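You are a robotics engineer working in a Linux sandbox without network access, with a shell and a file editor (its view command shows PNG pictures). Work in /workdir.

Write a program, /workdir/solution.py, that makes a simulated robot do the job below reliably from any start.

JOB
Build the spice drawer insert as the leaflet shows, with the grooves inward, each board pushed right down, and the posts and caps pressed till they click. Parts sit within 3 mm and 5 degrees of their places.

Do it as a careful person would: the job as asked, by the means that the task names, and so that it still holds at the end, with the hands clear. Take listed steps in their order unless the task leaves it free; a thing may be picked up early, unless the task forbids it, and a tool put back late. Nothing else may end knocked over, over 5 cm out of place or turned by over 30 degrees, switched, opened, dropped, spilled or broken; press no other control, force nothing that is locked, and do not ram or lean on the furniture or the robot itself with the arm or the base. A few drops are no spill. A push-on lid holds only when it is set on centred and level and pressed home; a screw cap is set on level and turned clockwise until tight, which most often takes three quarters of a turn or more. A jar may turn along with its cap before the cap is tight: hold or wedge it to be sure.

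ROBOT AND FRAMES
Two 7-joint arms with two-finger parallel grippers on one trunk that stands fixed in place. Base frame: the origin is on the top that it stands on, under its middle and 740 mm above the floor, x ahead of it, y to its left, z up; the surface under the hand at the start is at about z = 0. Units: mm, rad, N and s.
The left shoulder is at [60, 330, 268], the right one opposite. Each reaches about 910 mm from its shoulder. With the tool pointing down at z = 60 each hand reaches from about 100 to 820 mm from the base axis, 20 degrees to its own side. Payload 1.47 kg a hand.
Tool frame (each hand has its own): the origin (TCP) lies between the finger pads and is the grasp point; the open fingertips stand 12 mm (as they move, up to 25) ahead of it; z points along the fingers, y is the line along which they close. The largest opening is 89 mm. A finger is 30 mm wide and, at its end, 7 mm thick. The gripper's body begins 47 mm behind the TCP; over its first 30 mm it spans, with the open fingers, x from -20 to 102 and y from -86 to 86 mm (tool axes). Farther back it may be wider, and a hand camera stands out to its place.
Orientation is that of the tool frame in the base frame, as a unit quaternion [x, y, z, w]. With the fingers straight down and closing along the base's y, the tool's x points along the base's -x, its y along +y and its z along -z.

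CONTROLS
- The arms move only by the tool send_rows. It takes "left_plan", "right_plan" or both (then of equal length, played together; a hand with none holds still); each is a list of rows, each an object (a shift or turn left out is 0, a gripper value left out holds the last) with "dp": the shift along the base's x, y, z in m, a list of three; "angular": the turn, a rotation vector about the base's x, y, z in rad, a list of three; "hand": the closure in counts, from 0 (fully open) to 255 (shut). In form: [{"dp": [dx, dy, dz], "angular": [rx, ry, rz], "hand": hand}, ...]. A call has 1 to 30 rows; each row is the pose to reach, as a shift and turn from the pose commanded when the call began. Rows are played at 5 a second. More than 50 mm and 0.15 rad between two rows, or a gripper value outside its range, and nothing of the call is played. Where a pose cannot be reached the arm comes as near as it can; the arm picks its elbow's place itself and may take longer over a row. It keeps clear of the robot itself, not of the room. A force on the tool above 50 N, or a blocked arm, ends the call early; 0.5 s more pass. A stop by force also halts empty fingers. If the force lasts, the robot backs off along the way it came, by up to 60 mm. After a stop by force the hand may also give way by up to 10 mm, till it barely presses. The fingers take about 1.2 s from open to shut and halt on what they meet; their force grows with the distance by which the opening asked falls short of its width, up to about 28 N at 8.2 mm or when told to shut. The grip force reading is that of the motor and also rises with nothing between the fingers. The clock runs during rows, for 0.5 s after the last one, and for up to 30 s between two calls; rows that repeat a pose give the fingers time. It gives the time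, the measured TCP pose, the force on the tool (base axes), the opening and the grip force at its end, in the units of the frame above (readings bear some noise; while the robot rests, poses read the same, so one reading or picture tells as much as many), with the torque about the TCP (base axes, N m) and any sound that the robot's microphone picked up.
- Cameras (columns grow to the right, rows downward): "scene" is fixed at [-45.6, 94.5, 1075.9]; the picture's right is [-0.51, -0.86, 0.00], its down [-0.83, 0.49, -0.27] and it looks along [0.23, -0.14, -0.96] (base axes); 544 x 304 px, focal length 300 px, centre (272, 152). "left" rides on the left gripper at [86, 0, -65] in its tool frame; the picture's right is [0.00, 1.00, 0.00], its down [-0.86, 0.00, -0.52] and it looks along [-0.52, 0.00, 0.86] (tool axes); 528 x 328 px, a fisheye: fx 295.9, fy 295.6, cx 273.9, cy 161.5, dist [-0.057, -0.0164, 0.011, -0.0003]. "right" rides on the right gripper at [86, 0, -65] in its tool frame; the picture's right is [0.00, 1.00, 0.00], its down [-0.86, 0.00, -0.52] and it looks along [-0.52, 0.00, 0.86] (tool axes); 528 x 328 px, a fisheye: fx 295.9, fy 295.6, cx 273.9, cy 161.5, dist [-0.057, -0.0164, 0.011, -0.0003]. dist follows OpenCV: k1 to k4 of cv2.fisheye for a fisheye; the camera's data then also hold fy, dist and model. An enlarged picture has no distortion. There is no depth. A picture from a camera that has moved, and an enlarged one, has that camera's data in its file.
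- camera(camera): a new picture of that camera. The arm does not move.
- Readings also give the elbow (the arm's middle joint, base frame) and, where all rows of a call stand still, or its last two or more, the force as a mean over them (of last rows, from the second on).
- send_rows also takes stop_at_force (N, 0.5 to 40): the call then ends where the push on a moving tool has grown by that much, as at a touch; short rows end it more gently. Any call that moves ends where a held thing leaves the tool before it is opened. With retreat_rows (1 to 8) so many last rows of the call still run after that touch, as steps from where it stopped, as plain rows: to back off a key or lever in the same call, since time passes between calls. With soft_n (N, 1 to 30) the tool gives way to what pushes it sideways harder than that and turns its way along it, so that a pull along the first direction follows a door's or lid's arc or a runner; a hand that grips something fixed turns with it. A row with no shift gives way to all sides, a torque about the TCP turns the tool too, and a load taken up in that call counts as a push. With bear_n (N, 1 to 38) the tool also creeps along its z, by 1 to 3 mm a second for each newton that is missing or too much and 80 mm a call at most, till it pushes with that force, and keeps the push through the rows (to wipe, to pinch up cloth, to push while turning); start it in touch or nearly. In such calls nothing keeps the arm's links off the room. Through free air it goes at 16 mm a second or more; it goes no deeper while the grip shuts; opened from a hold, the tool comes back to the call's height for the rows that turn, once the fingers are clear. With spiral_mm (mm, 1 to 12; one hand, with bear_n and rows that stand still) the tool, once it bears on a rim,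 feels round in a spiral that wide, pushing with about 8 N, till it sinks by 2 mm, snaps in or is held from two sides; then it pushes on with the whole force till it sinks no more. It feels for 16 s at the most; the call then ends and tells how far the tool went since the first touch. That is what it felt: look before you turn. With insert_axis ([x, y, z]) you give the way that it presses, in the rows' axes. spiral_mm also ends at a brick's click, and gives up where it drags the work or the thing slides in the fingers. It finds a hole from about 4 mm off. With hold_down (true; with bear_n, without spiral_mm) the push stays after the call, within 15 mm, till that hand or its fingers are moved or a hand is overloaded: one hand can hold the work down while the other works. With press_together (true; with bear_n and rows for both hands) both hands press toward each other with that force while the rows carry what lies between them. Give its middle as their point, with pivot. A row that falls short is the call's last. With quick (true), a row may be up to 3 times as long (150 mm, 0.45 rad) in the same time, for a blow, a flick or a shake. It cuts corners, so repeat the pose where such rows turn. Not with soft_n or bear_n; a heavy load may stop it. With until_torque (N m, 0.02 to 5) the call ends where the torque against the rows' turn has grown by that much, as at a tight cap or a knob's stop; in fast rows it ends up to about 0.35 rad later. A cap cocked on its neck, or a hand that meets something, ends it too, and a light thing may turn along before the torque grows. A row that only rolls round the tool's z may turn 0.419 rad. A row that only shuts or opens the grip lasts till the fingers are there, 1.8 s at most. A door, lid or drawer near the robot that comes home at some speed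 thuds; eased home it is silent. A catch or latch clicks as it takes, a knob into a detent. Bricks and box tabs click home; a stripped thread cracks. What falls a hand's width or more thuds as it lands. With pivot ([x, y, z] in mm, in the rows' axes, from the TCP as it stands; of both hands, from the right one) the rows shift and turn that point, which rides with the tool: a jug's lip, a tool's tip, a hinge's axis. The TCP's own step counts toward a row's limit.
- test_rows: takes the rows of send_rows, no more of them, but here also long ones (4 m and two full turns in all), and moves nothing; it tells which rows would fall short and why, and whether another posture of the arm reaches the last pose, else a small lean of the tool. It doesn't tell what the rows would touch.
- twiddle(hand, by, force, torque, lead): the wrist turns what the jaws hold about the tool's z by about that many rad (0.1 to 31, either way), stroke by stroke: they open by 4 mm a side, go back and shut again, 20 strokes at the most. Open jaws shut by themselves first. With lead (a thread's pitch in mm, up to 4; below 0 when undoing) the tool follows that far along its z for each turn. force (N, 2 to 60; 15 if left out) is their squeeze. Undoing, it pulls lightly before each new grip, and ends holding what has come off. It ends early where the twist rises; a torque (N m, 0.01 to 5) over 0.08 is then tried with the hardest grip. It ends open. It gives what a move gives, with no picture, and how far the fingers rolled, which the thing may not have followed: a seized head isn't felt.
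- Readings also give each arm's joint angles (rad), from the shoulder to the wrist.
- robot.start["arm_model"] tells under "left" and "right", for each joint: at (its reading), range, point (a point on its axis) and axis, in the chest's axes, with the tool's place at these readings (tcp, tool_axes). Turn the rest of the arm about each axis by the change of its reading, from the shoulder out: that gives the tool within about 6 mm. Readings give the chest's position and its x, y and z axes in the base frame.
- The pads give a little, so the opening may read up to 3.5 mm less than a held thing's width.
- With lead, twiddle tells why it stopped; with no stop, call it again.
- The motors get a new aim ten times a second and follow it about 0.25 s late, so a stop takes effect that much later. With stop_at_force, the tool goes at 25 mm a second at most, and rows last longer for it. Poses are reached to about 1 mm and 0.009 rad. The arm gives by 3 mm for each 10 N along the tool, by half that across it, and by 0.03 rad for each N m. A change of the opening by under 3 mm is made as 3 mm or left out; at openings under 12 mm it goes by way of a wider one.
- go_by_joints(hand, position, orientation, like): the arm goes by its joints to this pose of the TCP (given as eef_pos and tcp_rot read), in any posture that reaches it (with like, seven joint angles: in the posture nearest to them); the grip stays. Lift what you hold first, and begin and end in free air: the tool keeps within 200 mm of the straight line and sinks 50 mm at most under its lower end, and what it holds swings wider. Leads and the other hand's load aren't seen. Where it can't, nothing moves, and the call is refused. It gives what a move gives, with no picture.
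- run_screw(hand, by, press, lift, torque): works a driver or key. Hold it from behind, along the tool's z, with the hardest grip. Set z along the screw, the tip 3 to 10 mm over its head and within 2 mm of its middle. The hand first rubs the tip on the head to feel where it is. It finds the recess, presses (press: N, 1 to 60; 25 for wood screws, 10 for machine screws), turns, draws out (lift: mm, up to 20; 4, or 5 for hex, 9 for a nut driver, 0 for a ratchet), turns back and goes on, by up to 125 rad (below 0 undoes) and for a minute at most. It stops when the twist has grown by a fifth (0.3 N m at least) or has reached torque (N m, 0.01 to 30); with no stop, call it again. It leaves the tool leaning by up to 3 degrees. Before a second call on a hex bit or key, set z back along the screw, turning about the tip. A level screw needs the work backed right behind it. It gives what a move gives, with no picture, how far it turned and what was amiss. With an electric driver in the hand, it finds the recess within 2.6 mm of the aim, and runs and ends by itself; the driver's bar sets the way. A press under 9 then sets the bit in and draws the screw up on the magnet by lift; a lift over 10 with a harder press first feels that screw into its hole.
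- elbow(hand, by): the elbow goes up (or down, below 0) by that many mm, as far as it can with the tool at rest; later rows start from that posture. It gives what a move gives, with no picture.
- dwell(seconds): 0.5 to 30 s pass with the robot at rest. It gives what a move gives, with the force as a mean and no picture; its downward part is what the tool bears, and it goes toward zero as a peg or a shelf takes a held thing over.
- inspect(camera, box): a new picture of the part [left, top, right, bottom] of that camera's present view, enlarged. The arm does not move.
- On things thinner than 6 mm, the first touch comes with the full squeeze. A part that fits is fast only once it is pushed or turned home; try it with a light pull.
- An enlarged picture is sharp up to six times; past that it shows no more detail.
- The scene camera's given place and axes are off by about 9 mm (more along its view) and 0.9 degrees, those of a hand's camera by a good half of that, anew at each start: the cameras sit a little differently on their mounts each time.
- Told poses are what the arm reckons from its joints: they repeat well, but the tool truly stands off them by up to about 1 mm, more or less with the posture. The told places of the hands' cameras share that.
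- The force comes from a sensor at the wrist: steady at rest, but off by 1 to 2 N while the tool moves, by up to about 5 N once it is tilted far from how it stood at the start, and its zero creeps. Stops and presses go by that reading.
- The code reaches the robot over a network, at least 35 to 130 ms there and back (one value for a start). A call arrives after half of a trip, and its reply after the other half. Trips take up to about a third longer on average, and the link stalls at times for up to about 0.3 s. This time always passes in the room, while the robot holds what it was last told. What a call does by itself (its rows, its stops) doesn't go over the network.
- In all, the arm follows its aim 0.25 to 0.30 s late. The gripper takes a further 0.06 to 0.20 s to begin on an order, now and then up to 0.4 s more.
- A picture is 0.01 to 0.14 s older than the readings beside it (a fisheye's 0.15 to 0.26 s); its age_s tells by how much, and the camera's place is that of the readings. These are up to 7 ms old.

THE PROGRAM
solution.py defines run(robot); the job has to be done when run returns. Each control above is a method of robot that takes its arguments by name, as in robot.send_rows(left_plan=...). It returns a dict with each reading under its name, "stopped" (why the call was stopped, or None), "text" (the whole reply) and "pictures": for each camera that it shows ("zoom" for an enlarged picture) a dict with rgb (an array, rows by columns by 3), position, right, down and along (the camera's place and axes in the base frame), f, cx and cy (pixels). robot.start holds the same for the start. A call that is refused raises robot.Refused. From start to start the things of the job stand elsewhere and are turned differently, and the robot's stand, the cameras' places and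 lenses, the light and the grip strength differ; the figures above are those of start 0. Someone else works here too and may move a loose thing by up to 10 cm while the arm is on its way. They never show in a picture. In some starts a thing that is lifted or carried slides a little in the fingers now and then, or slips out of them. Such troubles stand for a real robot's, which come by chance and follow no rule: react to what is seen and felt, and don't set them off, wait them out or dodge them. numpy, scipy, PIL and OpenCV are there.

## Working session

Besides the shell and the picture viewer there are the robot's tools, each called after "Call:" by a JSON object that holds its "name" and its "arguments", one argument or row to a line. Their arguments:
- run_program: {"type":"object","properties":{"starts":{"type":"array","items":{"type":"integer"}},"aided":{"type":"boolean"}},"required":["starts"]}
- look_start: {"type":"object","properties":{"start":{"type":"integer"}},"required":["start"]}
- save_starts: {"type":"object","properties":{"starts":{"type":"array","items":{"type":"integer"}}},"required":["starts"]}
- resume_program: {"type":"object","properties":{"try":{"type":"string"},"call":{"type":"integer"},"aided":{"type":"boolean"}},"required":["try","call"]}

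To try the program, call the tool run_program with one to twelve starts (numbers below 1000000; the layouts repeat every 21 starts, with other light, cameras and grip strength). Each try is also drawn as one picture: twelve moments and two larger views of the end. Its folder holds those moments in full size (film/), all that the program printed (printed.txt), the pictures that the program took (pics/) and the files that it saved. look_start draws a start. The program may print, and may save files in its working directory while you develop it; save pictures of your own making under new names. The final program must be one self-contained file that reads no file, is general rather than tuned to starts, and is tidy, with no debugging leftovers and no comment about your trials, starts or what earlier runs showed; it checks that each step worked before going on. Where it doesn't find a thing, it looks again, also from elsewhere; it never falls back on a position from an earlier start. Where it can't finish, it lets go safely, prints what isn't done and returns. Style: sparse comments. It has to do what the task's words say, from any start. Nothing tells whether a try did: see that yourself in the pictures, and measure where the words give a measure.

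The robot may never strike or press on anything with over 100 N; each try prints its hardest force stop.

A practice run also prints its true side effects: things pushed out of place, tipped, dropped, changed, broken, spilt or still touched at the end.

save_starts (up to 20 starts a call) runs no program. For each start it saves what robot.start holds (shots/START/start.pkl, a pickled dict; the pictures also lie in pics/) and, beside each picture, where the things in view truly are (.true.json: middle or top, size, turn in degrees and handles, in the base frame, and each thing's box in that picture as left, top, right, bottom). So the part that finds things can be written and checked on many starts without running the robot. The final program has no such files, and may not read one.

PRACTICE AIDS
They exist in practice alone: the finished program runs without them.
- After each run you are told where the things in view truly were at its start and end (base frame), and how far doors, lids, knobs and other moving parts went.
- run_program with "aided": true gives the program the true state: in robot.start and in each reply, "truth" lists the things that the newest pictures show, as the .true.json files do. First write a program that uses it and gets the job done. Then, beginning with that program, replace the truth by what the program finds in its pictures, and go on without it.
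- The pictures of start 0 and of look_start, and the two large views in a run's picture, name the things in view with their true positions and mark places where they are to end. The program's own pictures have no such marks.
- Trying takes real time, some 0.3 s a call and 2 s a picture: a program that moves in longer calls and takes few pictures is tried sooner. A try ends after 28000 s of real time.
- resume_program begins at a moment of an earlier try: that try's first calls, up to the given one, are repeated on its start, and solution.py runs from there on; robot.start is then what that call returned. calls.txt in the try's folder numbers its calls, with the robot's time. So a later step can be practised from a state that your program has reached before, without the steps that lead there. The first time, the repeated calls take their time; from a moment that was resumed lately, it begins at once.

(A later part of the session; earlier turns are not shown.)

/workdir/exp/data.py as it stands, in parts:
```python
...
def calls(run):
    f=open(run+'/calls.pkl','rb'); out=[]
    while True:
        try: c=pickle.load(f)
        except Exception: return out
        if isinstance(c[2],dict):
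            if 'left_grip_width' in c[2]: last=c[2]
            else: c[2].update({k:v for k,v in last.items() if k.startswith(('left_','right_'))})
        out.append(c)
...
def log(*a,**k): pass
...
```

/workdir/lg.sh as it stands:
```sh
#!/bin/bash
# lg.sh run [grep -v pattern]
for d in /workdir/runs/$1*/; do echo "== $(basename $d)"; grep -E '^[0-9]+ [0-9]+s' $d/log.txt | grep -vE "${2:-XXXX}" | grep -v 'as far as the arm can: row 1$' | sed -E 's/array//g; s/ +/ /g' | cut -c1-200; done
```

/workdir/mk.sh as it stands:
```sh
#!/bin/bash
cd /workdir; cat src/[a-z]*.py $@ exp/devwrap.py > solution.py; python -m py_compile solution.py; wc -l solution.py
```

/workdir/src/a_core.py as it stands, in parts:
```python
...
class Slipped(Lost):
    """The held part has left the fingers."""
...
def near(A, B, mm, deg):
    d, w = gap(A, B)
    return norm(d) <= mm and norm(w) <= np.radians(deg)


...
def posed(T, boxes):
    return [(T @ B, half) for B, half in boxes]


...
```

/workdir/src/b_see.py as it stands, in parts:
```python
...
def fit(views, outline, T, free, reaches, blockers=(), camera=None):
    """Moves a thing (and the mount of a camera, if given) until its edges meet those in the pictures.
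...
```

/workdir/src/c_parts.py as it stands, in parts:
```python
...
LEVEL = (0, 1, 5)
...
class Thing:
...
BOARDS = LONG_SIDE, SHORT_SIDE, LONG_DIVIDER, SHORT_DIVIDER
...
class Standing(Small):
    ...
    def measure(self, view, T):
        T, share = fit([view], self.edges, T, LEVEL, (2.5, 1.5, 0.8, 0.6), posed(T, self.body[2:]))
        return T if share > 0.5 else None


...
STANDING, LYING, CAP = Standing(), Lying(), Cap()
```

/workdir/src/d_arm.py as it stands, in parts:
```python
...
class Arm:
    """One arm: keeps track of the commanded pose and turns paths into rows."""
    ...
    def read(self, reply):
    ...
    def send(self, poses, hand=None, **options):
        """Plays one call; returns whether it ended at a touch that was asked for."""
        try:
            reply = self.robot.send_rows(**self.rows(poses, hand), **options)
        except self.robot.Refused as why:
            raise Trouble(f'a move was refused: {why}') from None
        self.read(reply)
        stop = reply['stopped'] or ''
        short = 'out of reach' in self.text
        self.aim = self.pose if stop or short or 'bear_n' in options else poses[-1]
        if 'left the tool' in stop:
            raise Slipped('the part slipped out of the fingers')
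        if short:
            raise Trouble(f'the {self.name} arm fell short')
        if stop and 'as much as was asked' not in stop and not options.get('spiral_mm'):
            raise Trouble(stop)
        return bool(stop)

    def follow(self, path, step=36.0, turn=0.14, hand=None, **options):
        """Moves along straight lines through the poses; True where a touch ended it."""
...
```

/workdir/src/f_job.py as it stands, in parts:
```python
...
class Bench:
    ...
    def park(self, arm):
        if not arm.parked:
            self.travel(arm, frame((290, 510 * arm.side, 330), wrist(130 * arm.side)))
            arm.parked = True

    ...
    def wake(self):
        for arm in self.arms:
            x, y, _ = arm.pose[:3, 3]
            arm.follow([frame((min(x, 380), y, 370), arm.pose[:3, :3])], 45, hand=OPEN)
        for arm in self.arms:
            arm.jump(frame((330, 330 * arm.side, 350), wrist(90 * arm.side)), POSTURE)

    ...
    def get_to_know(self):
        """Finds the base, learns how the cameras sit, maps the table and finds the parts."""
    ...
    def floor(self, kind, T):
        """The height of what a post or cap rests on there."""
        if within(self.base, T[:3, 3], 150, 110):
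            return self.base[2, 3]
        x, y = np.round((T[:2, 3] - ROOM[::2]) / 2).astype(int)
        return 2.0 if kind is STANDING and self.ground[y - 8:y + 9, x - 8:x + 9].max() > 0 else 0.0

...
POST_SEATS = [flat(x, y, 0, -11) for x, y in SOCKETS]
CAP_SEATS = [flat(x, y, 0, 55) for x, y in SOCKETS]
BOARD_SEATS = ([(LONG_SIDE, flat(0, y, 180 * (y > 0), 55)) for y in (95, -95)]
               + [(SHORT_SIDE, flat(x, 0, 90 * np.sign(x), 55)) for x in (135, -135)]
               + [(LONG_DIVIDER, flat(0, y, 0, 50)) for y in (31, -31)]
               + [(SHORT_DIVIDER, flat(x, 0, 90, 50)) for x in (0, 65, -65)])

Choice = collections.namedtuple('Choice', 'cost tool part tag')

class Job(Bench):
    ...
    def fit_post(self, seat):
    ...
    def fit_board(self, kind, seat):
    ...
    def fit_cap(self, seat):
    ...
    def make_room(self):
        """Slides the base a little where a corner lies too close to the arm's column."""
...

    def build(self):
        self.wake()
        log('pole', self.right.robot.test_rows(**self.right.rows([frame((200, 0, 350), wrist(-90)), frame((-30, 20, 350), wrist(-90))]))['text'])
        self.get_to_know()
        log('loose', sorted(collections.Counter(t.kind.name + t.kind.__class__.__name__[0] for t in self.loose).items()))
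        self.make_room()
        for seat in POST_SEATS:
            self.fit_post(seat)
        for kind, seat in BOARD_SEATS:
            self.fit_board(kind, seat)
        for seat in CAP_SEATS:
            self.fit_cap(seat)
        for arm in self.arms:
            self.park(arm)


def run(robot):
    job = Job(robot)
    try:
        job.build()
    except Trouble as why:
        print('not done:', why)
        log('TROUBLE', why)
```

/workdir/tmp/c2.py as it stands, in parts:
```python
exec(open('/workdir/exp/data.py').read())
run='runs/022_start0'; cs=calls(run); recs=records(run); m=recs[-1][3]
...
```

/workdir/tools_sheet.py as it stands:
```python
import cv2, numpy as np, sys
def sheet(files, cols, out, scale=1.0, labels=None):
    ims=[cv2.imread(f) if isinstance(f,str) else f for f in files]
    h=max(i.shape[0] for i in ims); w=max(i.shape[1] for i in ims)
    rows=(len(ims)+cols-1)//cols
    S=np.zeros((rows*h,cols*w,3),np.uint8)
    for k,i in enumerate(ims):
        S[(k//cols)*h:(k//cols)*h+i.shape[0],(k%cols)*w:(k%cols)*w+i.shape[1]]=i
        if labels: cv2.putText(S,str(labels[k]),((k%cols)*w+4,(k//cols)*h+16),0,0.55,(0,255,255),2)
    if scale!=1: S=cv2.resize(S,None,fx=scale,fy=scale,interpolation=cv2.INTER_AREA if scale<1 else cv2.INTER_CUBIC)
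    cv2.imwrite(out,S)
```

```bash
cd /workdir && head -12 runs/022_start0/calls.txt; tail -3 runs/022_start0/calls.txt
python - <<'E'
import re
def sub(f,a,b):
    s=open(f).read(); assert s.count(a)==1,(f,a,s.count(a)); open(f,'w').write(s.replace(a,b))
sub('src/d_arm.py',"""        if 'left the tool' in stop:
            raise Slipped('the part slipped out of the fingers')
""","""        if 'left the tool' in stop:
            if self.load:
                raise Slipped('the part slipped out of the fingers')
            return self.follow(poses[-1:], 14, hand=hand)
""")
sub('src/c_parts.py',"""        T, share = fit([view], self.edges, T, LEVEL, (2.5, 1.5, 0.8, 0.6), posed(T, self.body[2:]))
        return T if share > 0.5 else None
""","""        T, _ = fit([view], self.edges, T, LEVEL, (2.5, 1.5, 1), posed(T, self.body[2:]))
        Q, share = fit([view], self.edges, T, (0, 1, 2, 5), (1, 1), posed(T, self.body[2:]))
        return None if share < 0.6 else Q if near(T, Q, 4, 3) else T
""")
sub('src/f_job.py',"return 2.0 if kind is STANDING","return 1.0 if kind is STANDING")
s=open('src/f_job.py').read()
s=re.sub(r"        log\('pole'.*\n","",s)
a=s.index("    def build(self):"); b=s.index("def run(robot):")
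s=s[:a]+'''    def prepare(self):
        self.wake()
        self.get_to_know()
        log('loose', sorted(collections.Counter(t.kind.name + t.kind.__class__.__name__[0] for t in self.loose).items()))
        self.make_room()

    def step(self, kind, seat):
        if kind is STANDING:
            self.fit_post(seat)
        elif kind is CAP:
            self.fit_cap(seat)
        else:
            self.fit_board(kind, seat)

    def build(self):
        self.prepare()
        for kind, seat in STEPS[len(self.fitted):]:
            self.step(kind, seat)
        for arm in self.arms:
            self.park(arm)


'''+s[b:]
s=s.replace("Choice = collections","STEPS = [(STANDING, T) for T in POST_SEATS] + BOARD_SEATS + [(CAP, T) for T in CAP_SEATS]\n\nChoice = collections")
open('src/f_job.py','w').write(s)
E
cat >> exp/devwrap.py <<'E'
import base64 as _b64, zlib as _zl
_KINDS=[STANDING,LYING,CAP,*BOARDS]
def _things(l): return [(_KINDS.index(t.kind),t.pose) for t in l]
def _state(job):
    return dict(n=REC._n,base=job.base,ground=job.ground,loose=_things(job.loose),fitted=_things(job.fitted),
        arms=[dict(camera=dict(a.camera.__dict__),**{k:getattr(a,k) for k in ('offset','looks','aim','parked','pose','shoulder')}) for a in job.arms])
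_step=Job.step
def _ck(self,*a):
    if not any(x.load for x in self.arms):
        open('ck_%d.txt'%REC._n,'wb').write(_b64.b64encode(_zl.compress(_pk.dumps(_state(self)))))
    log('STEP',len(self.fitted),a[0].name)
    return _step(self,*a)
Job.step=_ck
if 'RESUME' in globals():
    def _prep(self):
        s=_pk.loads(_zl.decompress(_b64.b64decode(RESUME))); REC._n=s['n']
        self.base,self.ground=s['base'],s['ground']
        self.loose=[Thing(_KINDS[k],T) for k,T in s['loose']]; self.fitted=[Thing(_KINDS[k],T) for k,T in s['fitted']]
        for a,d in zip(self.arms,s['arms']): a.camera.__dict__.update(d.pop('camera')); a.__dict__.update(d)
        _pk.dump(('skip',s['n'],None),REC._f)
    Job.prepare=_prep
    _init2=Arm.__init__
    def _arm_init2(self,robot,name):
        robot.start.setdefault('arm_model',{k:{'point':[[0,0,0]]} for k in ('left','right')}); robot.start.setdefault('chest position',[0,0,0])
        _init2(self,robot,name)
    Arm.__init__=_arm_init2
E
cat > rs.sh <<'E'
#!/bin/bash
# rs.sh rundir callno [extra.py]: build a solution that resumes at a checkpoint
cd /workdir; echo "RESUME='$(cat runs/$1/ck_$2.txt)'" > tmp/resume.py; ./mk.sh $3 tmp/resume.py
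E
chmod +x rs.sh
python - <<'E'
s=open('/workdir/exp/data.py').read()
s=s.replace("        if isinstance(c[2],dict):\n","        if c[0]=='skip': out+=[out[0]]*c[1]; continue\n        if isinstance(c[2],dict):\n")
open('/workdir/exp/data.py','w').write(s)
E
./mk.sh
```

```text
1 1.1 s send_rows
2 2.2 s send_rows
3 4.2 s go_by_joints
4 6.5 s go_by_joints
5 6.6 s test_rows
6 6.7 s test_rows
7 8.8 s send_rows
8 8.9 s test_rows
9 9.0 s test_rows
10 11.1 s send_rows
11 12.2 s dwell
12 12.3 s camera
163 195.0 s dwell
164 195.1 s camera
165 195.2 s inspect
1391 solution.py
```

Call:
{"name": "run_program", "arguments": {
  "starts": [0,9],
  "aided": true
}}

```text
start 0: the program ran to its end; ended at 236 s after 198 calls; force stops 0; side effects: none; picture: runs/023_start0/film.png
truly, at the start (base frame, mm): insert base middle [328.0, -197.0, 6.0], turned -93.0 degrees; long side middle [310.0, 55.0, 28.0], turned 0.0 degrees; short side middle [275.0, -380.0, 28.0], turned 0.0 degrees; long divider middle [310.0, 125.0, 25.0], turned 0.0 degrees; long side middle [310.0, 20.0, 28.0], turned 0.0 degrees; short side middle [275.0, -415.0, 28.0], turned -180.0 degrees; long divider middle [310.0, 90.0, 25.0], turned 0.0 degrees; short divider middle [275.0, -450.0, 25.0], turned 0.0 degrees; short divider middle [275.0, -485.0, 25.0], turned 0.0 degrees; short divider middle [275.0, -520.0, 25.0], turned 0.0 degrees; corner post middle [59.0, 183.0, 11.0], turned 180.0 degrees; post cap middle [190.0, -614.0, 8.0], turned 159.0 degrees; corner post middle [190.0, 273.0, 11.0], turned -7.0 degrees; post cap middle [262.0, -566.0, 8.0], turned -88.0 degrees; corner post middle [320.0, 190.0, 39.0], turned -90.0 degrees; post cap middle [316.0, -585.0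, 8.0], turned -41.0 degrees
truly, at the end (base frame, mm): insert base middle [327.0, -196.0, 6.0], turned -93.0 degrees; long side middle [310.0, 55.0, 28.0], turned 0.0 degrees; short side middle [275.0, -380.0, 28.0], turned 0.0 degrees; long divider middle [310.0, 125.0, 25.0], turned 0.0 degrees; long side middle [310.0, 20.0, 28.0], turned 0.0 degrees; short side middle [275.0, -415.0, 28.0], turned -180.0 degrees; long divider middle [310.0, 90.0, 25.0], turned 0.0 degrees; short divider middle [275.0, -450.0, 25.0], turned 0.0 degrees; short divider middle [275.0, -485.0, 25.0], turned 0.0 degrees; short divider middle [275.0, -520.0, 25.0], turned 0.0 degrees; corner post middle [59.0, 183.0, 11.0], turned 180.0 degrees; post cap middle [190.0, -614.0, 8.0], turned 159.0 degrees; corner post middle [190.0, 273.0, 11.0], turned -7.0 degrees; post cap middle [262.0, -566.0, 8.0], turned -88.0 degrees; corner post middle [240.0, -56.0, 39.0], turned -93.0 degrees; post cap middle [316.0, -585.0, 8.0], turned -41.0 degrees
not done: the left arm fell short

start 9: the program ran to its end; ended at 308 s after 413 calls; force stops 0; side effects: sp post0 is still touched; picture: runs/023_start9/film.png
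truly, at the start (base frame, mm): insert base middle [316.0, -186.0, 6.0], turned 105.0 degrees; long side middle [310.0, 55.0, 28.0], turned 0.0 degrees; short side middle [275.0, -380.0, 28.0], turned 0.0 degrees; long divider middle [310.0, 125.0, 25.0], turned 0.0 degrees; long side middle [310.0, 20.0, 28.0], turned 0.0 degrees; short side middle [275.0, -415.0, 28.0], turned -180.0 degrees; long divider middle [310.0, 90.0, 25.0], turned 0.0 degrees; short divider middle [275.0, -450.0, 25.0], turned 0.0 degrees; short divider middle [275.0, -485.0, 25.0], turned 0.0 degrees; short divider middle [275.0, -520.0, 25.0], turned 0.0 degrees; corner post middle [71.0, 114.0, 11.0], turned -120.0 degrees; post cap middle [290.0, -656.0, 8.0], turned -126.0 degrees; corner post middle [140.0, 248.0, 11.0], turned 32.0 degrees; post cap middle [125.0, -465.0, 8.0], turned -124.0 degrees; corner post middle [268.0, 271.0, 11.0], turned 175.0 degrees; post cap middle [401.0, -490.0, 8.0], turned -79.0 degrees
truly, at the end (base frame, mm): insert base middle [319.0, -189.0, 6.0], turned 106.0 degrees; long side middle [310.0, 55.0, 28.0], turned 0.0 degrees; short side middle [275.0, -380.0, 28.0], turned 0.0 degrees; long divider middle [310.0, 125.0, 25.0], turned 0.0 degrees; long side middle [310.0, 20.0, 28.0], turned 0.0 degrees; short side middle [275.0, -415.0, 28.0], turned -180.0 degrees; long divider middle [310.0, 90.0, 25.0], turned 0.0 degrees; short divider middle [275.0, -450.0, 25.0], turned 0.0 degrees; short divider middle [275.0, -485.0, 25.0], turned 0.0 degrees; short divider middle [275.0, -520.0, 25.0], turned 0.0 degrees; corner post middle [72.0, 114.0, 41.0], turned -35.0 degrees; post cap middle [290.0, -656.0, 8.0], turned -126.0 degrees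; corner post middle [140.0, 248.0, 11.0], turned 32.0 degrees; post cap middle [125.0, -465.0, 8.0], turned -124.0 degrees; corner post middle [191.0, -85.0, 39.0], turned 106.0 degrees; post cap middle [401.0, -490.0, 8.0], turned -79.0 degrees
not done: the post cannot be brought to its place
```

```bash
cd /workdir && ./lg.sh 023 'track|align'; python - <<'E'
exec(open('/workdir/exp/data.py').read())
cs=calls('runs/023_start0')
for c in cs[-6:]:
    print(c[0],c[2]['text'][-300:] if c[0]=='test_rows' else (c[2]['left_eef_pos'],c[2]['left_joint angles'],c[2]['left_elbow'],c[2]['text'].split('\n')[-1]))
cs=calls('runs/023_start9')
import collections
for c in cs[-60::4]:
    print(c[0],c[2]['text'][-300:] if c[0]=='test_rows' else (c[2]['left_eef_pos'],c[2]['left_joint angles'],c[2]['left_elbow'],c[2]['text'].split('\n')[-1]))
E
```

```text
== 023_start0
66 71s cal left 4 [ 326.71 -196.83 11.24] 87.14 1.0 [ 0.14 0.99 7.04 -3.45 -1.33 -7.41]
99 102s cal right 6 [ 327.51 -197.75 11.39] 87.02 1.0 [ 9.04 -2.49 -0.41 11.11 -1.11 -6.22]
99 102s loose [('capC', 4), ('long dividerB', 2), ('long sideB', 2), ('postL', 3), ('postS', 1), ('short dividerB', 3), ('short sideB', 2)]
99 102s STEP 0 post
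101 102s plan right post 0 [0. 0.5 0. ] [320. 188.] [-90. -0.] [-93. -0.]
106 127s examine post 1 (([ 0.54, -0.4 , -0.53]), -0.3)
110 134s grip post 22.0 [ 0.01 -0.21 -0.48] [-0.3 0. 0.5]
120 145s lower 1.1 [-0.1 -0.3 1.2] [-0.01 -0.03 0.01] False
121 146s press 63.4 [-0.9 -1.2 5.5] False
122 146s press 63.3 [-2.4 -3.5 11.1] False
123 147s press 63.2 [-3.9 -5.5 16.3] False
124 148s heard: snap
124 148s press 62.1 [-6.5 -8.5 23. ] True
131 155s examine post 1 (([0.15, 0.02, 0.47]), -0.4)
131 155s post True True
131 155s STEP 1 post
135 160s plan left post 0 [0. 0.7 0. ] [505. 195.] [100. -30.] [117. 60.]
141 166s examine post 1 (([0.02, 2.02, 0. ]), 1.0)
147 174s grip post 22.0 [-0.13 -0.29 0.09] [ 0. 1. -0.2]
153 183s lower 4.8 [-0.8 -1. -1.2] [-0.1 -0.16 0.17] False
160 194s plan right post 0 [1.2 0.5 0.7] [ 328. -246.] [-153. -15.] [177. -15.]
165 198s examine post 1 (([ 1.16, -0.98, 1.79]), 0.1)
169 205s grip post 22.0 [-0.31 0.29 -0.24] [-0.7 -0.8 0.2]
179 215s heard: snap
179 215s lower 2.6 [-0.7 0.3 -2.4] [-0.01 0.07 -0.07] True
185 221s examine post 1 (([-2.09, 0.4 , -0.51]), 0.1)
185 221s post True True
185 221s STEP 2 post
189 224s plan left post 0 [1. 1.5 0.5] [ 81. 185.] [10. 52.] [ 27. -38.]
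195 232s examine post 1 (([-1.34, 0.92, 0. ]), 4.5)
198 236s left hand out of reach, approached as far as the arm can: row 3 (row 3: the arm would meet the robot's body; short by 3.0 mm and 0.0 rad)
198 236s TROUBLE the left arm fell short
198 236s real 357 s, cpu 27 s
== 023_start9
66 66s cal left 4 [ 315.33 -186.29 11.84] 105.09 1.0 [ 1.89 2.91 -2.86 3.99 0.61 -2.52]
99 94s cal right 6 [ 314.86 -188.49 11.66] 105.13 0.99 [ 2.32 -2.41 -3.13 -13.12 -0.2 -6.51]
99 94s loose [('capC', 4), ('long dividerB', 2), ('long sideB', 2), ('postL', 4), ('short dividerB', 3), ('short sideB', 2)]
99 94s STEP 0 post
103 118s plan left post 0 [0. 0.5 0. ] [283. 272.] [-170. -30.] [105. 60.]
110 124s examine post 1 (([-2.58, 0.33, 0. ]), 0.1)
116 132s grip post 22.1 [-0.29 -0.06 0.55] [-0.2 -0.1 -0.6]
123 141s lower 4.8 [ 0.1 0.2 -0.1] [ 0.01 -0.03 0. ] False
130 151s plan right post 0 [1.2 0.5 0.1] [ 331. -236.] [-165. -15.] [-165. -15.]
135 155s examine post 1 (([ 0.29, -1.96, 0.84]), 0.0)
139 162s grip post 22.1 [-0.23 0.45 -0.48] [-0.2 0.1 0.2]
149 170s heard: snap
149 170s lower 0.9 [-0.6 0.2 -3.5] [-0.03 0.04 0.02] True
155 176s examine post 1 (([-0.05, -0.59, 0.82]), -0.0)
155 176s post True True
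155 176s STEP 1 post
296 181s plan left post 39 [2. 0.8 1.5] [505. 206.] [90. 60.] [-15. -30.]
302 196s examine post 1 (([ 0.92, -0.87, 0. ]), -4.0)
306 202s grip post 22.1 [ 0.06 -0.14 -0.25] [-0.1 -0.3 -0.3]
355 226s lower 5.8 [-0.1 -0.1 -0.1] [ 0.04 -0.03 -0.04] False
363 237s plan right post 0 [0. 0.5 2.2] [ 330. -238.] [-135. -0.] [105. -0.]
368 241s examine post 1 (([ 1.5 , -1.71, 1.75]), -0.1)
372 248s grip post 22.1 [-0.47 0.1 0.52] [ 0. -0.1 -0.1]
388 263s lower 10.8 [-0.3 -0.2 -0.4] [ 0.02 -0.04 0.01] False
389 280s spiral chest axes: [[1.0, 0.0, 0.0001], [0.0, 1.0, -0.0001], [-0.0001, 0.0001, 1.0]]
390 281s press 65.3 [-1.8 4. 13.3] False
391 282s heard: snap
391 282s press 64.3 [-3.7 5.1 16.9] True
398 288s examine post 0 None
398 288s post True False
398 288s STEP 2 post
402 293s plan left post 0 [ 1. 4.2 20. ] [ 72. 114.] [-110. -0.] [105. -0.]
408 301s examine post 1 (([-1.23, -0.59, 0. ]), 4.8)
412 307s grip post 22.1 [-0.04 0.14 -0.25] [-0.1 0.5 -0.4]
413 308s TROUBLE the post cannot be brought to its place
413 308s real 606 s, cpu 32 s
dwell ([80.3, 185.5, 100.0], [2.834, 0.541, -2.25, 2.922, 0.775, 1.593, -3.061], [-43.8, 254.2, 536.1], 'chest axes: [[1.0, 0.0, 0.0], [0.0, 1.0, 0.0], [0.0, 0.0, 1.0]]')
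camera ([80.3, 185.5, 100.0], [2.834, 0.541, -2.25, 2.922, 0.775, 1.593, -3.061], [-43.8, 254.2, 536.1], 'taken')
inspect ([80.3, 185.5, 100.0], [2.834, 0.541, -2.25, 2.922, 0.775, 1.593, -3.061], [-43.8, 254.2, 536.1], '2.81 times; it has an f, cx and cy of its own')
send_rows ([80.3, 185.5, 100.0], [2.834, 0.539, -2.25, 2.922, 0.775, 1.593, -3.061], [-43.8, 254.2, 536.1], 'chest axes: [[1.0, 0.0, 0.0], [0.0, 1.0, 0.0], [0.0, 0.0, 1.0]]')
send_rows ([78.7, 188.0, 71.5], [2.786, 0.408, -2.217, 2.972, 0.813, 1.428, -3.06], [-7.0, 260.0, 549.1], 'chest axes: [[1.0, 0.0, 0.0], [0.0, 1.0, 0.0], [0.0, 0.0, 1.0]]')
send_rows ([79.2, 188.3, 61.1], [2.756, 0.342, -2.18, 2.976, 0.817, 1.354, -3.063], [10.9, 264.1, 553.9], 'chest axes: [[1.0, 0.0, 0.0], [0.0, 1.0, 0.0], [0.0, 0.0, 1.0]]')
send_rows ([342.2, -225.7, 79.1], [0.223, 0.904, 0.922, 1.686, -0.229, 0.747, 1.84], [294.2, 233.9, 424.0], 'chest axes: [[1.0, 0.0, 0.0], [0.0, 1.0, 0.0], [0.0, 0.0, 1.0]]')
test_rows every row is in reach
test_rows every row is in reach
dwell ([290.1, 510.3, 329.7], [-3.054, 0.768, 2.641, 2.297, -0.337, 1.545, -1.154], [-108.1, 370.1, 510.9], 'chest axes: [[1.0, 0.0, 0.0], [0.0, 1.0, 0.0], [0.0, 0.0, 1.0]]')
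send_rows ([290.1, 510.2, 329.8], [-3.053, 0.768, 2.641, 2.297, -0.337, 1.545, -1.154], [-108.1, 370.1, 510.9], 'chest axes: [[1.0, 0.0, 0.0], [0.0, 1.0, 0.0], [0.0, 0.0, 1.0]]')
test_rows every row is in reach
camera ([290.1, 510.2, 329.7], [-3.053, 0.768, 2.641, 2.297, -0.339, 1.545, -1.154], [-108.1, 370.1, 510.9], 'taken')
send_rows ([290.2, 510.2, 329.7], [-3.053, 0.768, 2.639, 2.297, -0.339, 1.545, -1.154], [-108.1, 370.1, 510.9], 'chest axes: [[1.0, 0.0, 0.0], [0.0, 1.0, 0.0], [0.0, 0.0, 1.0]]')
dwell ([290.2, 510.2, 329.7], [-3.053, 0.768, 2.639, 2.297, -0.339, 1.545, -1.154], [-108.1, 370.1, 510.9], 'chest axes: [[1.0, 0.0, 0.0], [0.0, 1.0, 0.0], [0.0, 0.0, 1.0]]')
send_rows ([290.1, 510.3, 329.7], [-3.051, 0.77, 2.639, 2.297, -0.339, 1.546, -1.152], [-108.1, 371.0, 511.1], 'chest axes: [[1.0, 0.0, 0.0001], [0.0, 1.0, -0.0001], [-0.0001, 0.0001, 1.0]]')
send_rows ([290.2, 510.2, 329.7], [-3.051, 0.77, 2.639, 2.297, -0.339, 1.546, -1.152], [-108.1, 371.0, 511.1], 'chest axes: [[1.0, 0.0, 0.0], [0.0, 1.0, 0.0], [0.0, 0.0, 1.0]]')
inspect ([290.1, 510.2, 329.7], [-3.051, 0.77, 2.639, 2.297, -0.339, 1.546, -1.152], [-108.1, 371.0, 511.1], '4.00 times; it has an f, cx and cy of its own')
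test_rows every row is in reach
dwell ([71.7, 114.3, 96.4], [-1.433, 0.78, 2.887, 3.067, -0.239, 0.857, 2.906], [95.9, 497.0, 512.0], 'chest axes: [[1.0, 0.0, 0.0], [0.0, 1.0, 0.0], [0.0, 0.0, 1.0]]')
send_rows ([70.9, 113.4, 68.5], [-1.443, 0.651, 2.883, 3.101, -0.248, 0.695, 2.985], [90.8, 464.0, 532.0], 'chest axes: [[1.0, 0.0, 0.0], [0.0, 1.0, 0.0], [0.0, 0.0, 1.0]]')
```

```bash
cd /workdir && python - <<'E'
exec(open('/workdir/exp/data.py').read())
cs=calls('runs/023_start9')
print(cs[0][2]['arm_model']['left'])
for n,c in enumerate(cs):
    if 131<n<356 and c[0]=='test_rows' and (n%9==0 or n>345): print(n,c[2]['text'][:260])
print(cs[389][2]['text'][:900])
for n in range(372,398): print(n,cs[n][0],cs[n][2]['right_eef_pos'],cs[n][2]['right_ft_force'],cs[n][2]['right_grip_width'])
E
./lg.sh 023_start9 | grep -E '^3[789]'; cat tmp/a2.py | head -40
```

```text
{'at': [0.56723, -0.12985, 0.14591, 2.0443, 0.02042, 1.22574, -2.43613], 'range': [[-3.05433, 3.05433], [-2.02458, 2.05949], [-3.05433, 3.05433], [-0.05236, 3.15905], [-3.05433, 3.05433], [-1.65806, 3.10669], [-3.05433, 3.05433]], 'point': [[60.0, 330.0, 0.0], [60.0, 330.0, 0.0], [28.0, 350.4, 290.6], [67.3, 316.3, 297.3], [331.7, 89.2, 254.4], [331.7, 89.2, 254.4], [389.6, 39.9, 157.4]], 'axis': [[0.0, 0.0, -1.0], [0.5373, 0.8434, 0.0], [0.1093, -0.0696, -0.9916], [0.6532, 0.757, 0.0188], [-0.7167, 0.61, 0.3381], [0.6481, 0.7616, -0.0003], [0.0, 0.0004, 1.0]], 'slides': [False, False, False, False, False, False, False], 'tcp': [389.6, 39.9, 7.6], 'tool_axes': [[-1.0, -0.0004, 0.0], [-0.0004, 1.0, -0.0004], [0.0, -0.0004, -1.0]]}
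162 every row is in reach
171 left hand would fall short: row 16, 17, 18, 19, 20, 21, 22, 23, 24, 25 (row 16: joint 6, 7 at its end (1 is at the shoulder); short by 6.0 mm and 0.035 rad; another posture of the arm reaches the last pose)
180 left hand would fall short: row 15, 16, 17, 18, 19, 20, 21, 22, 23, 24, 25, 26, 27, 28, 29 (row 15: joint 6, 7 at its end (1 is at the shoulder); short by 31.0 mm and 0.401 rad; another posture of the arm reaches the last pose)
189 left hand would fall short: row 10, 11, 12, 13, 14, 15, 16 (row 10: joint 6, 7 at its end (1 is at the shoulder); short by 53.0 mm and 0.105 rad; another posture of the arm reaches the last pose)
198 left hand would fall short: row 17, 18, 19 (row 17: joint 6 at its end (1 is at the shoulder); short by 20.0 mm and 0.0 rad; another posture of the arm reaches the last pose)
207 left hand would fall short: row 11, 12, 13, 14, 15, 16, 17, 18, 19, 20, 21, 22 (row 11: joint 6, 7 at its end (1 is at the shoulder); short by 7.0 mm and 0.07 rad; another posture of the arm reaches the last pose)
216 left hand would fall short: row 14, 15, 16 (row 14: the arm would meet the other arm; short by 19.0 mm and 0.07 rad; another posture of the arm reaches the last pose)
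225 left hand would fall short: row 17, 18, 19, 20, 21, 22, 23, 24, 25, 26, 27 (row 17: joint 6, 7 at its end (1 is at the shoulder); short by 6.0 mm and 0.017 rad; another posture of the arm reaches the last pose)
234 left hand would fall short: row 21, 22, 23, 24, 25, 26 (row 21: joint 6 at its end (1 is at the shoulder); short by 9.0 mm and 0.0 rad; another posture of the arm reaches the last pose)
243 left hand would fall short: row 24, 25 (row 24: the arm would meet the other arm; short by 58.0 mm and 0.0 rad; another posture of the arm reaches the last pose)
252 left hand would fall short: row 15, 16, 17, 18, 19, 20, 21, 22, 23, 24, 25, 26, 27, 28, 29 (row 15: joint 6, 7 at its end (1 is at the shoulder); short by 24.0 mm and 0.314 rad; another posture of the arm reaches the last pose)
261 left hand would fall short: row 9, 10, 11, 12, 13, 14, 15, 16 (row 9: joint 6, 7 at its end (1 is at the shoulder); short by 39.0 mm and 0.087 rad; another posture of the arm reaches the last pose)
270 left hand would fall short: row 10, 11, 12, 13, 14, 15, 16, 17, 18, 19, 20 (row 10: joint 6, 7 at its end (1 is at the shoulder); short by 18.0 mm and 0.035 rad; another posture of the arm reaches the last pose)
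279 left hand would fall short: row 11, 12, 13, 14, 15, 16 (row 11: joint 5, 6 at its end (1 is at the shoulder); short by 15.0 mm and 0.0 rad; another posture of the arm reaches the last pose)
288 left hand would fall short: row 14, 15, 16, 17, 18, 19, 20, 21, 22, 23, 24, 25, 26, 27, 28, 29 (row 14: joint 6, 7 at its end (1 is at the shoulder); short by 7.0 mm and 0.087 rad; another posture of the arm reaches the last pose)
297 every row is in reach
315 left hand would fall short: row 14, 15, 16, 17, 18, 19, 20, 21, 22, 23, 24, 25, 26 (row 14: joint 6, 7 at its end (1 is at the shoulder); short by 14.0 mm and 0.419 rad; another posture of the arm reaches the last pose)
324 left hand would fall short: row 15, 16, 17, 18, 19, 20, 21 (row 15: the arm is stretched; short by 9.0 mm and 0.035 rad; another posture of the arm reaches the last pose)
333 left hand would fall short: row 14, 15, 16 (row 14: the arm would meet the other arm; short by 5.0 mm and 0.0 rad; another posture of the arm reaches the last pose)
342 left hand would fall short: row 11, 12, 13, 14, 15, 16, 17, 18, 19, 20 (row 11: joint 6, 7 at its end (1 is at the shoulder); short by 14.0 mm and 0.244 rad; another posture of the arm reaches the last pose)
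346 every row is in reach
347 left hand would fall short: row 14, 15, 16, 17, 18, 19, 20, 21, 22 (row 14: joint 6, 7 at its end (1 is at the shoulder); short by 17.0 mm and 0.105 rad; another posture of the arm reaches the last pose)
348 left hand would fall short: row 11, 12, 13, 14, 15, 16, 17 (row 11: joint 6, 7 at its end (1 is at the shoulder); short by 49.0 mm and 0.314 rad; another posture of the arm reaches the last pose)
349 every row is in reach
t: 280.1
left_eef_pos: [290.1, 510.2, 329.7]
left_tcp_rot: [0.906, -0.423, 0.002, 0.0]
left_ft_force: [0.1, 0.2, -0.6]
left_mean force: [0.14, 0.23, -0.54]
left_wrist_torque: [-0.05, 0.0, 0.0]
left_grip_width: 31.2
left_grip_force: 0.0
left_joint angles: [-3.051, 0.77, 2.639, 2.297, -0.339, 1.546, -1.152]
left_elbow: [-108.1, 371.0, 511.1]
right_eef_pos: [264.7, -346.4, 65.6]
right_tcp_rot: [0.793, -0.609, 0.002, -0.005]
right_ft_force: [1.2, 4.6, 6.8]
right_mean force: [-0.84, -0.07, 7.26]
right_wrist_torque: [0.16, -0.06, 0.04]
right_grip_width: 22.1
right_grip_force: 28.2
right_joint angles: [0.257, -0.771, -0.543, 3.136, -0.534, 0.764, 1.557]
right_elbow: [-99.8, -399.9, 508.9]
right joints allow a turn about the tool's z of: [2.094, -5.061]
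the right tool went since the first touch: [5.2, -2.9, -0.3]
chest position: [0.1, 0.1, 268.0]
chest axes: [[1.0, 0.0, 0.0001], [0.0, 1.0, -0.00
372 send_rows [331.4, -238.1, 76.1] [0.0, -0.1, -0.1] 22.1
373 send_rows [331.4, -238.5, 106.6] [0.0, -0.3, -0.5] 22.1
374 test_rows [331.4, -238.5, 106.6] [0.0, -0.3, -0.5] 22.1
375 test_rows [331.4, -238.5, 106.6] [0.0, -0.3, -0.5] 22.1
376 send_rows [260.8, -344.5, 133.9] [-0.1, 0.0, -0.8] 22.1
377 dwell [261.2, -344.4, 134.0] [-0.2, -0.1, -0.8] 22.1
378 camera [261.2, -344.4, 134.0] [-0.2, -0.1, -0.8] 22.1
379 send_rows [257.8, -343.2, 78.7] [-0.1, -0.2, -0.9] 22.1
380 dwell [257.9, -343.2, 79.0] [0.1, 0.1, -0.7] 22.1
381 camera [257.9, -343.2, 79.0] [0.1, 0.1, -0.7] 22.1
382 send_rows [259.1, -343.0, 78.8] [0.1, 0.1, -0.2] 22.1
383 dwell [259.1, -343.0, 78.9] [-0.2, 0.0, -0.3] 22.1
384 camera [259.1, -343.0, 78.9] [-0.2, 0.0, -0.3] 22.1
385 send_rows [258.1, -343.2, 78.6] [0.2, 0.0, -0.2] 22.1
386 dwell [258.1, -343.2, 78.6] [0.1, 0.0, -0.5] 22.1
387 camera [258.1, -343.2, 78.6] [0.1, 0.0, -0.5] 22.1
388 send_rows [258.9, -343.3, 74.0] [-0.3, -0.2, -0.4] 22.1
389 send_rows [264.7, -346.4, 65.6] [1.2, 4.6, 6.8] 22.1
390 send_rows [265.0, -346.4, 65.6] [-1.8, 4.0, 13.3] 22.1
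391 send_rows [265.2, -346.2, 64.6] [-3.7, 5.1, 16.9] 22.1
392 send_rows [265.1, -346.2, 64.6] [1.0, 3.7, 7.3] 22.1
393 send_rows [265.0, -346.1, 64.5] [-0.1, 0.1, 0.1] 31.2
394 send_rows [262.8, -346.6, 131.5] [-0.2, -0.1, -0.2] 31.2
395 send_rows [262.9, -346.6, 131.4] [-0.2, -0.1, -0.3] 88.8
396 dwell [262.9, -346.6, 131.4] [-0.3, 0.0, 0.0] 88.8
397 camera [262.9, -346.6, 131.4] [-0.3, 0.0, 0.0] 88.8
372 248s grip post 22.1 [-0.47 0.1 0.52] [ 0. -0.1 -0.1]
378 254s track [-2.08 0.68 0. ] -0.09 0.98
378 254s align [ -2.35 1.23 -55.58] [ 2.39 2.41 -4.47]
381 257s track [0.11 0.27 0. ] 0.18 0.98
381 257s align [ 0.87 0.07 -0.94] [ 2.79 2.65 -1.87]
384 259s track [-0.31 -0.43 0. ] 0.0 0.98
384 259s align [-0.82 -0.54 -0.32] [ 3.02 2.48 -1.91]
387 261s track [0.15 0.28 0. ] 0.02 0.98
387 261s align [ 0.58 -0.1 -0.34] [ 2.72 2.6 -1.58]
388 263s lower 10.8 [-0.3 -0.2 -0.4] [ 0.02 -0.04 0.01] False
389 280s spiral chest axes: [[1.0, 0.0, 0.0001], [0.0, 1.0, -0.0001], [-0.0001, 0.0001, 1.0]]
390 281s press 65.3 [-1.8 4. 13.3] False
391 282s heard: snap
391 282s press 64.3 [-3.7 5.1 16.9] True
398 288s examine post 0 None
398 288s post True False
398 288s STEP 2 post
exec(open('/workdir/exp/data.py').read())
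def fk(model,q,chest):
    T=np.eye(4); pts=[]
    for a0,p,ax,a in zip(model['at'],model['point'],model['axis'],q):
        p=np.array(p,float); R=Rotation.from_rotvec(np.array(ax)*(a-a0)).as_matrix()
        pts.append(apply(T,p)+chest)
        T=T@frame(p-R@p,R)
    pts.append(apply(T,model['tcp'])+chest)
    return np.array(pts)
for run in ('016',):
    cs=calls(f'runs/{run}_start0')
    m=cs[0][2]['arm_model']['right']
    if run=='014': print(m)
    r=cs[-1][2]
    print(fk(m,r['right_joint angles'],np.array(r['chest position'])), r['right_elbow'], r['right_eef_pos'])
```

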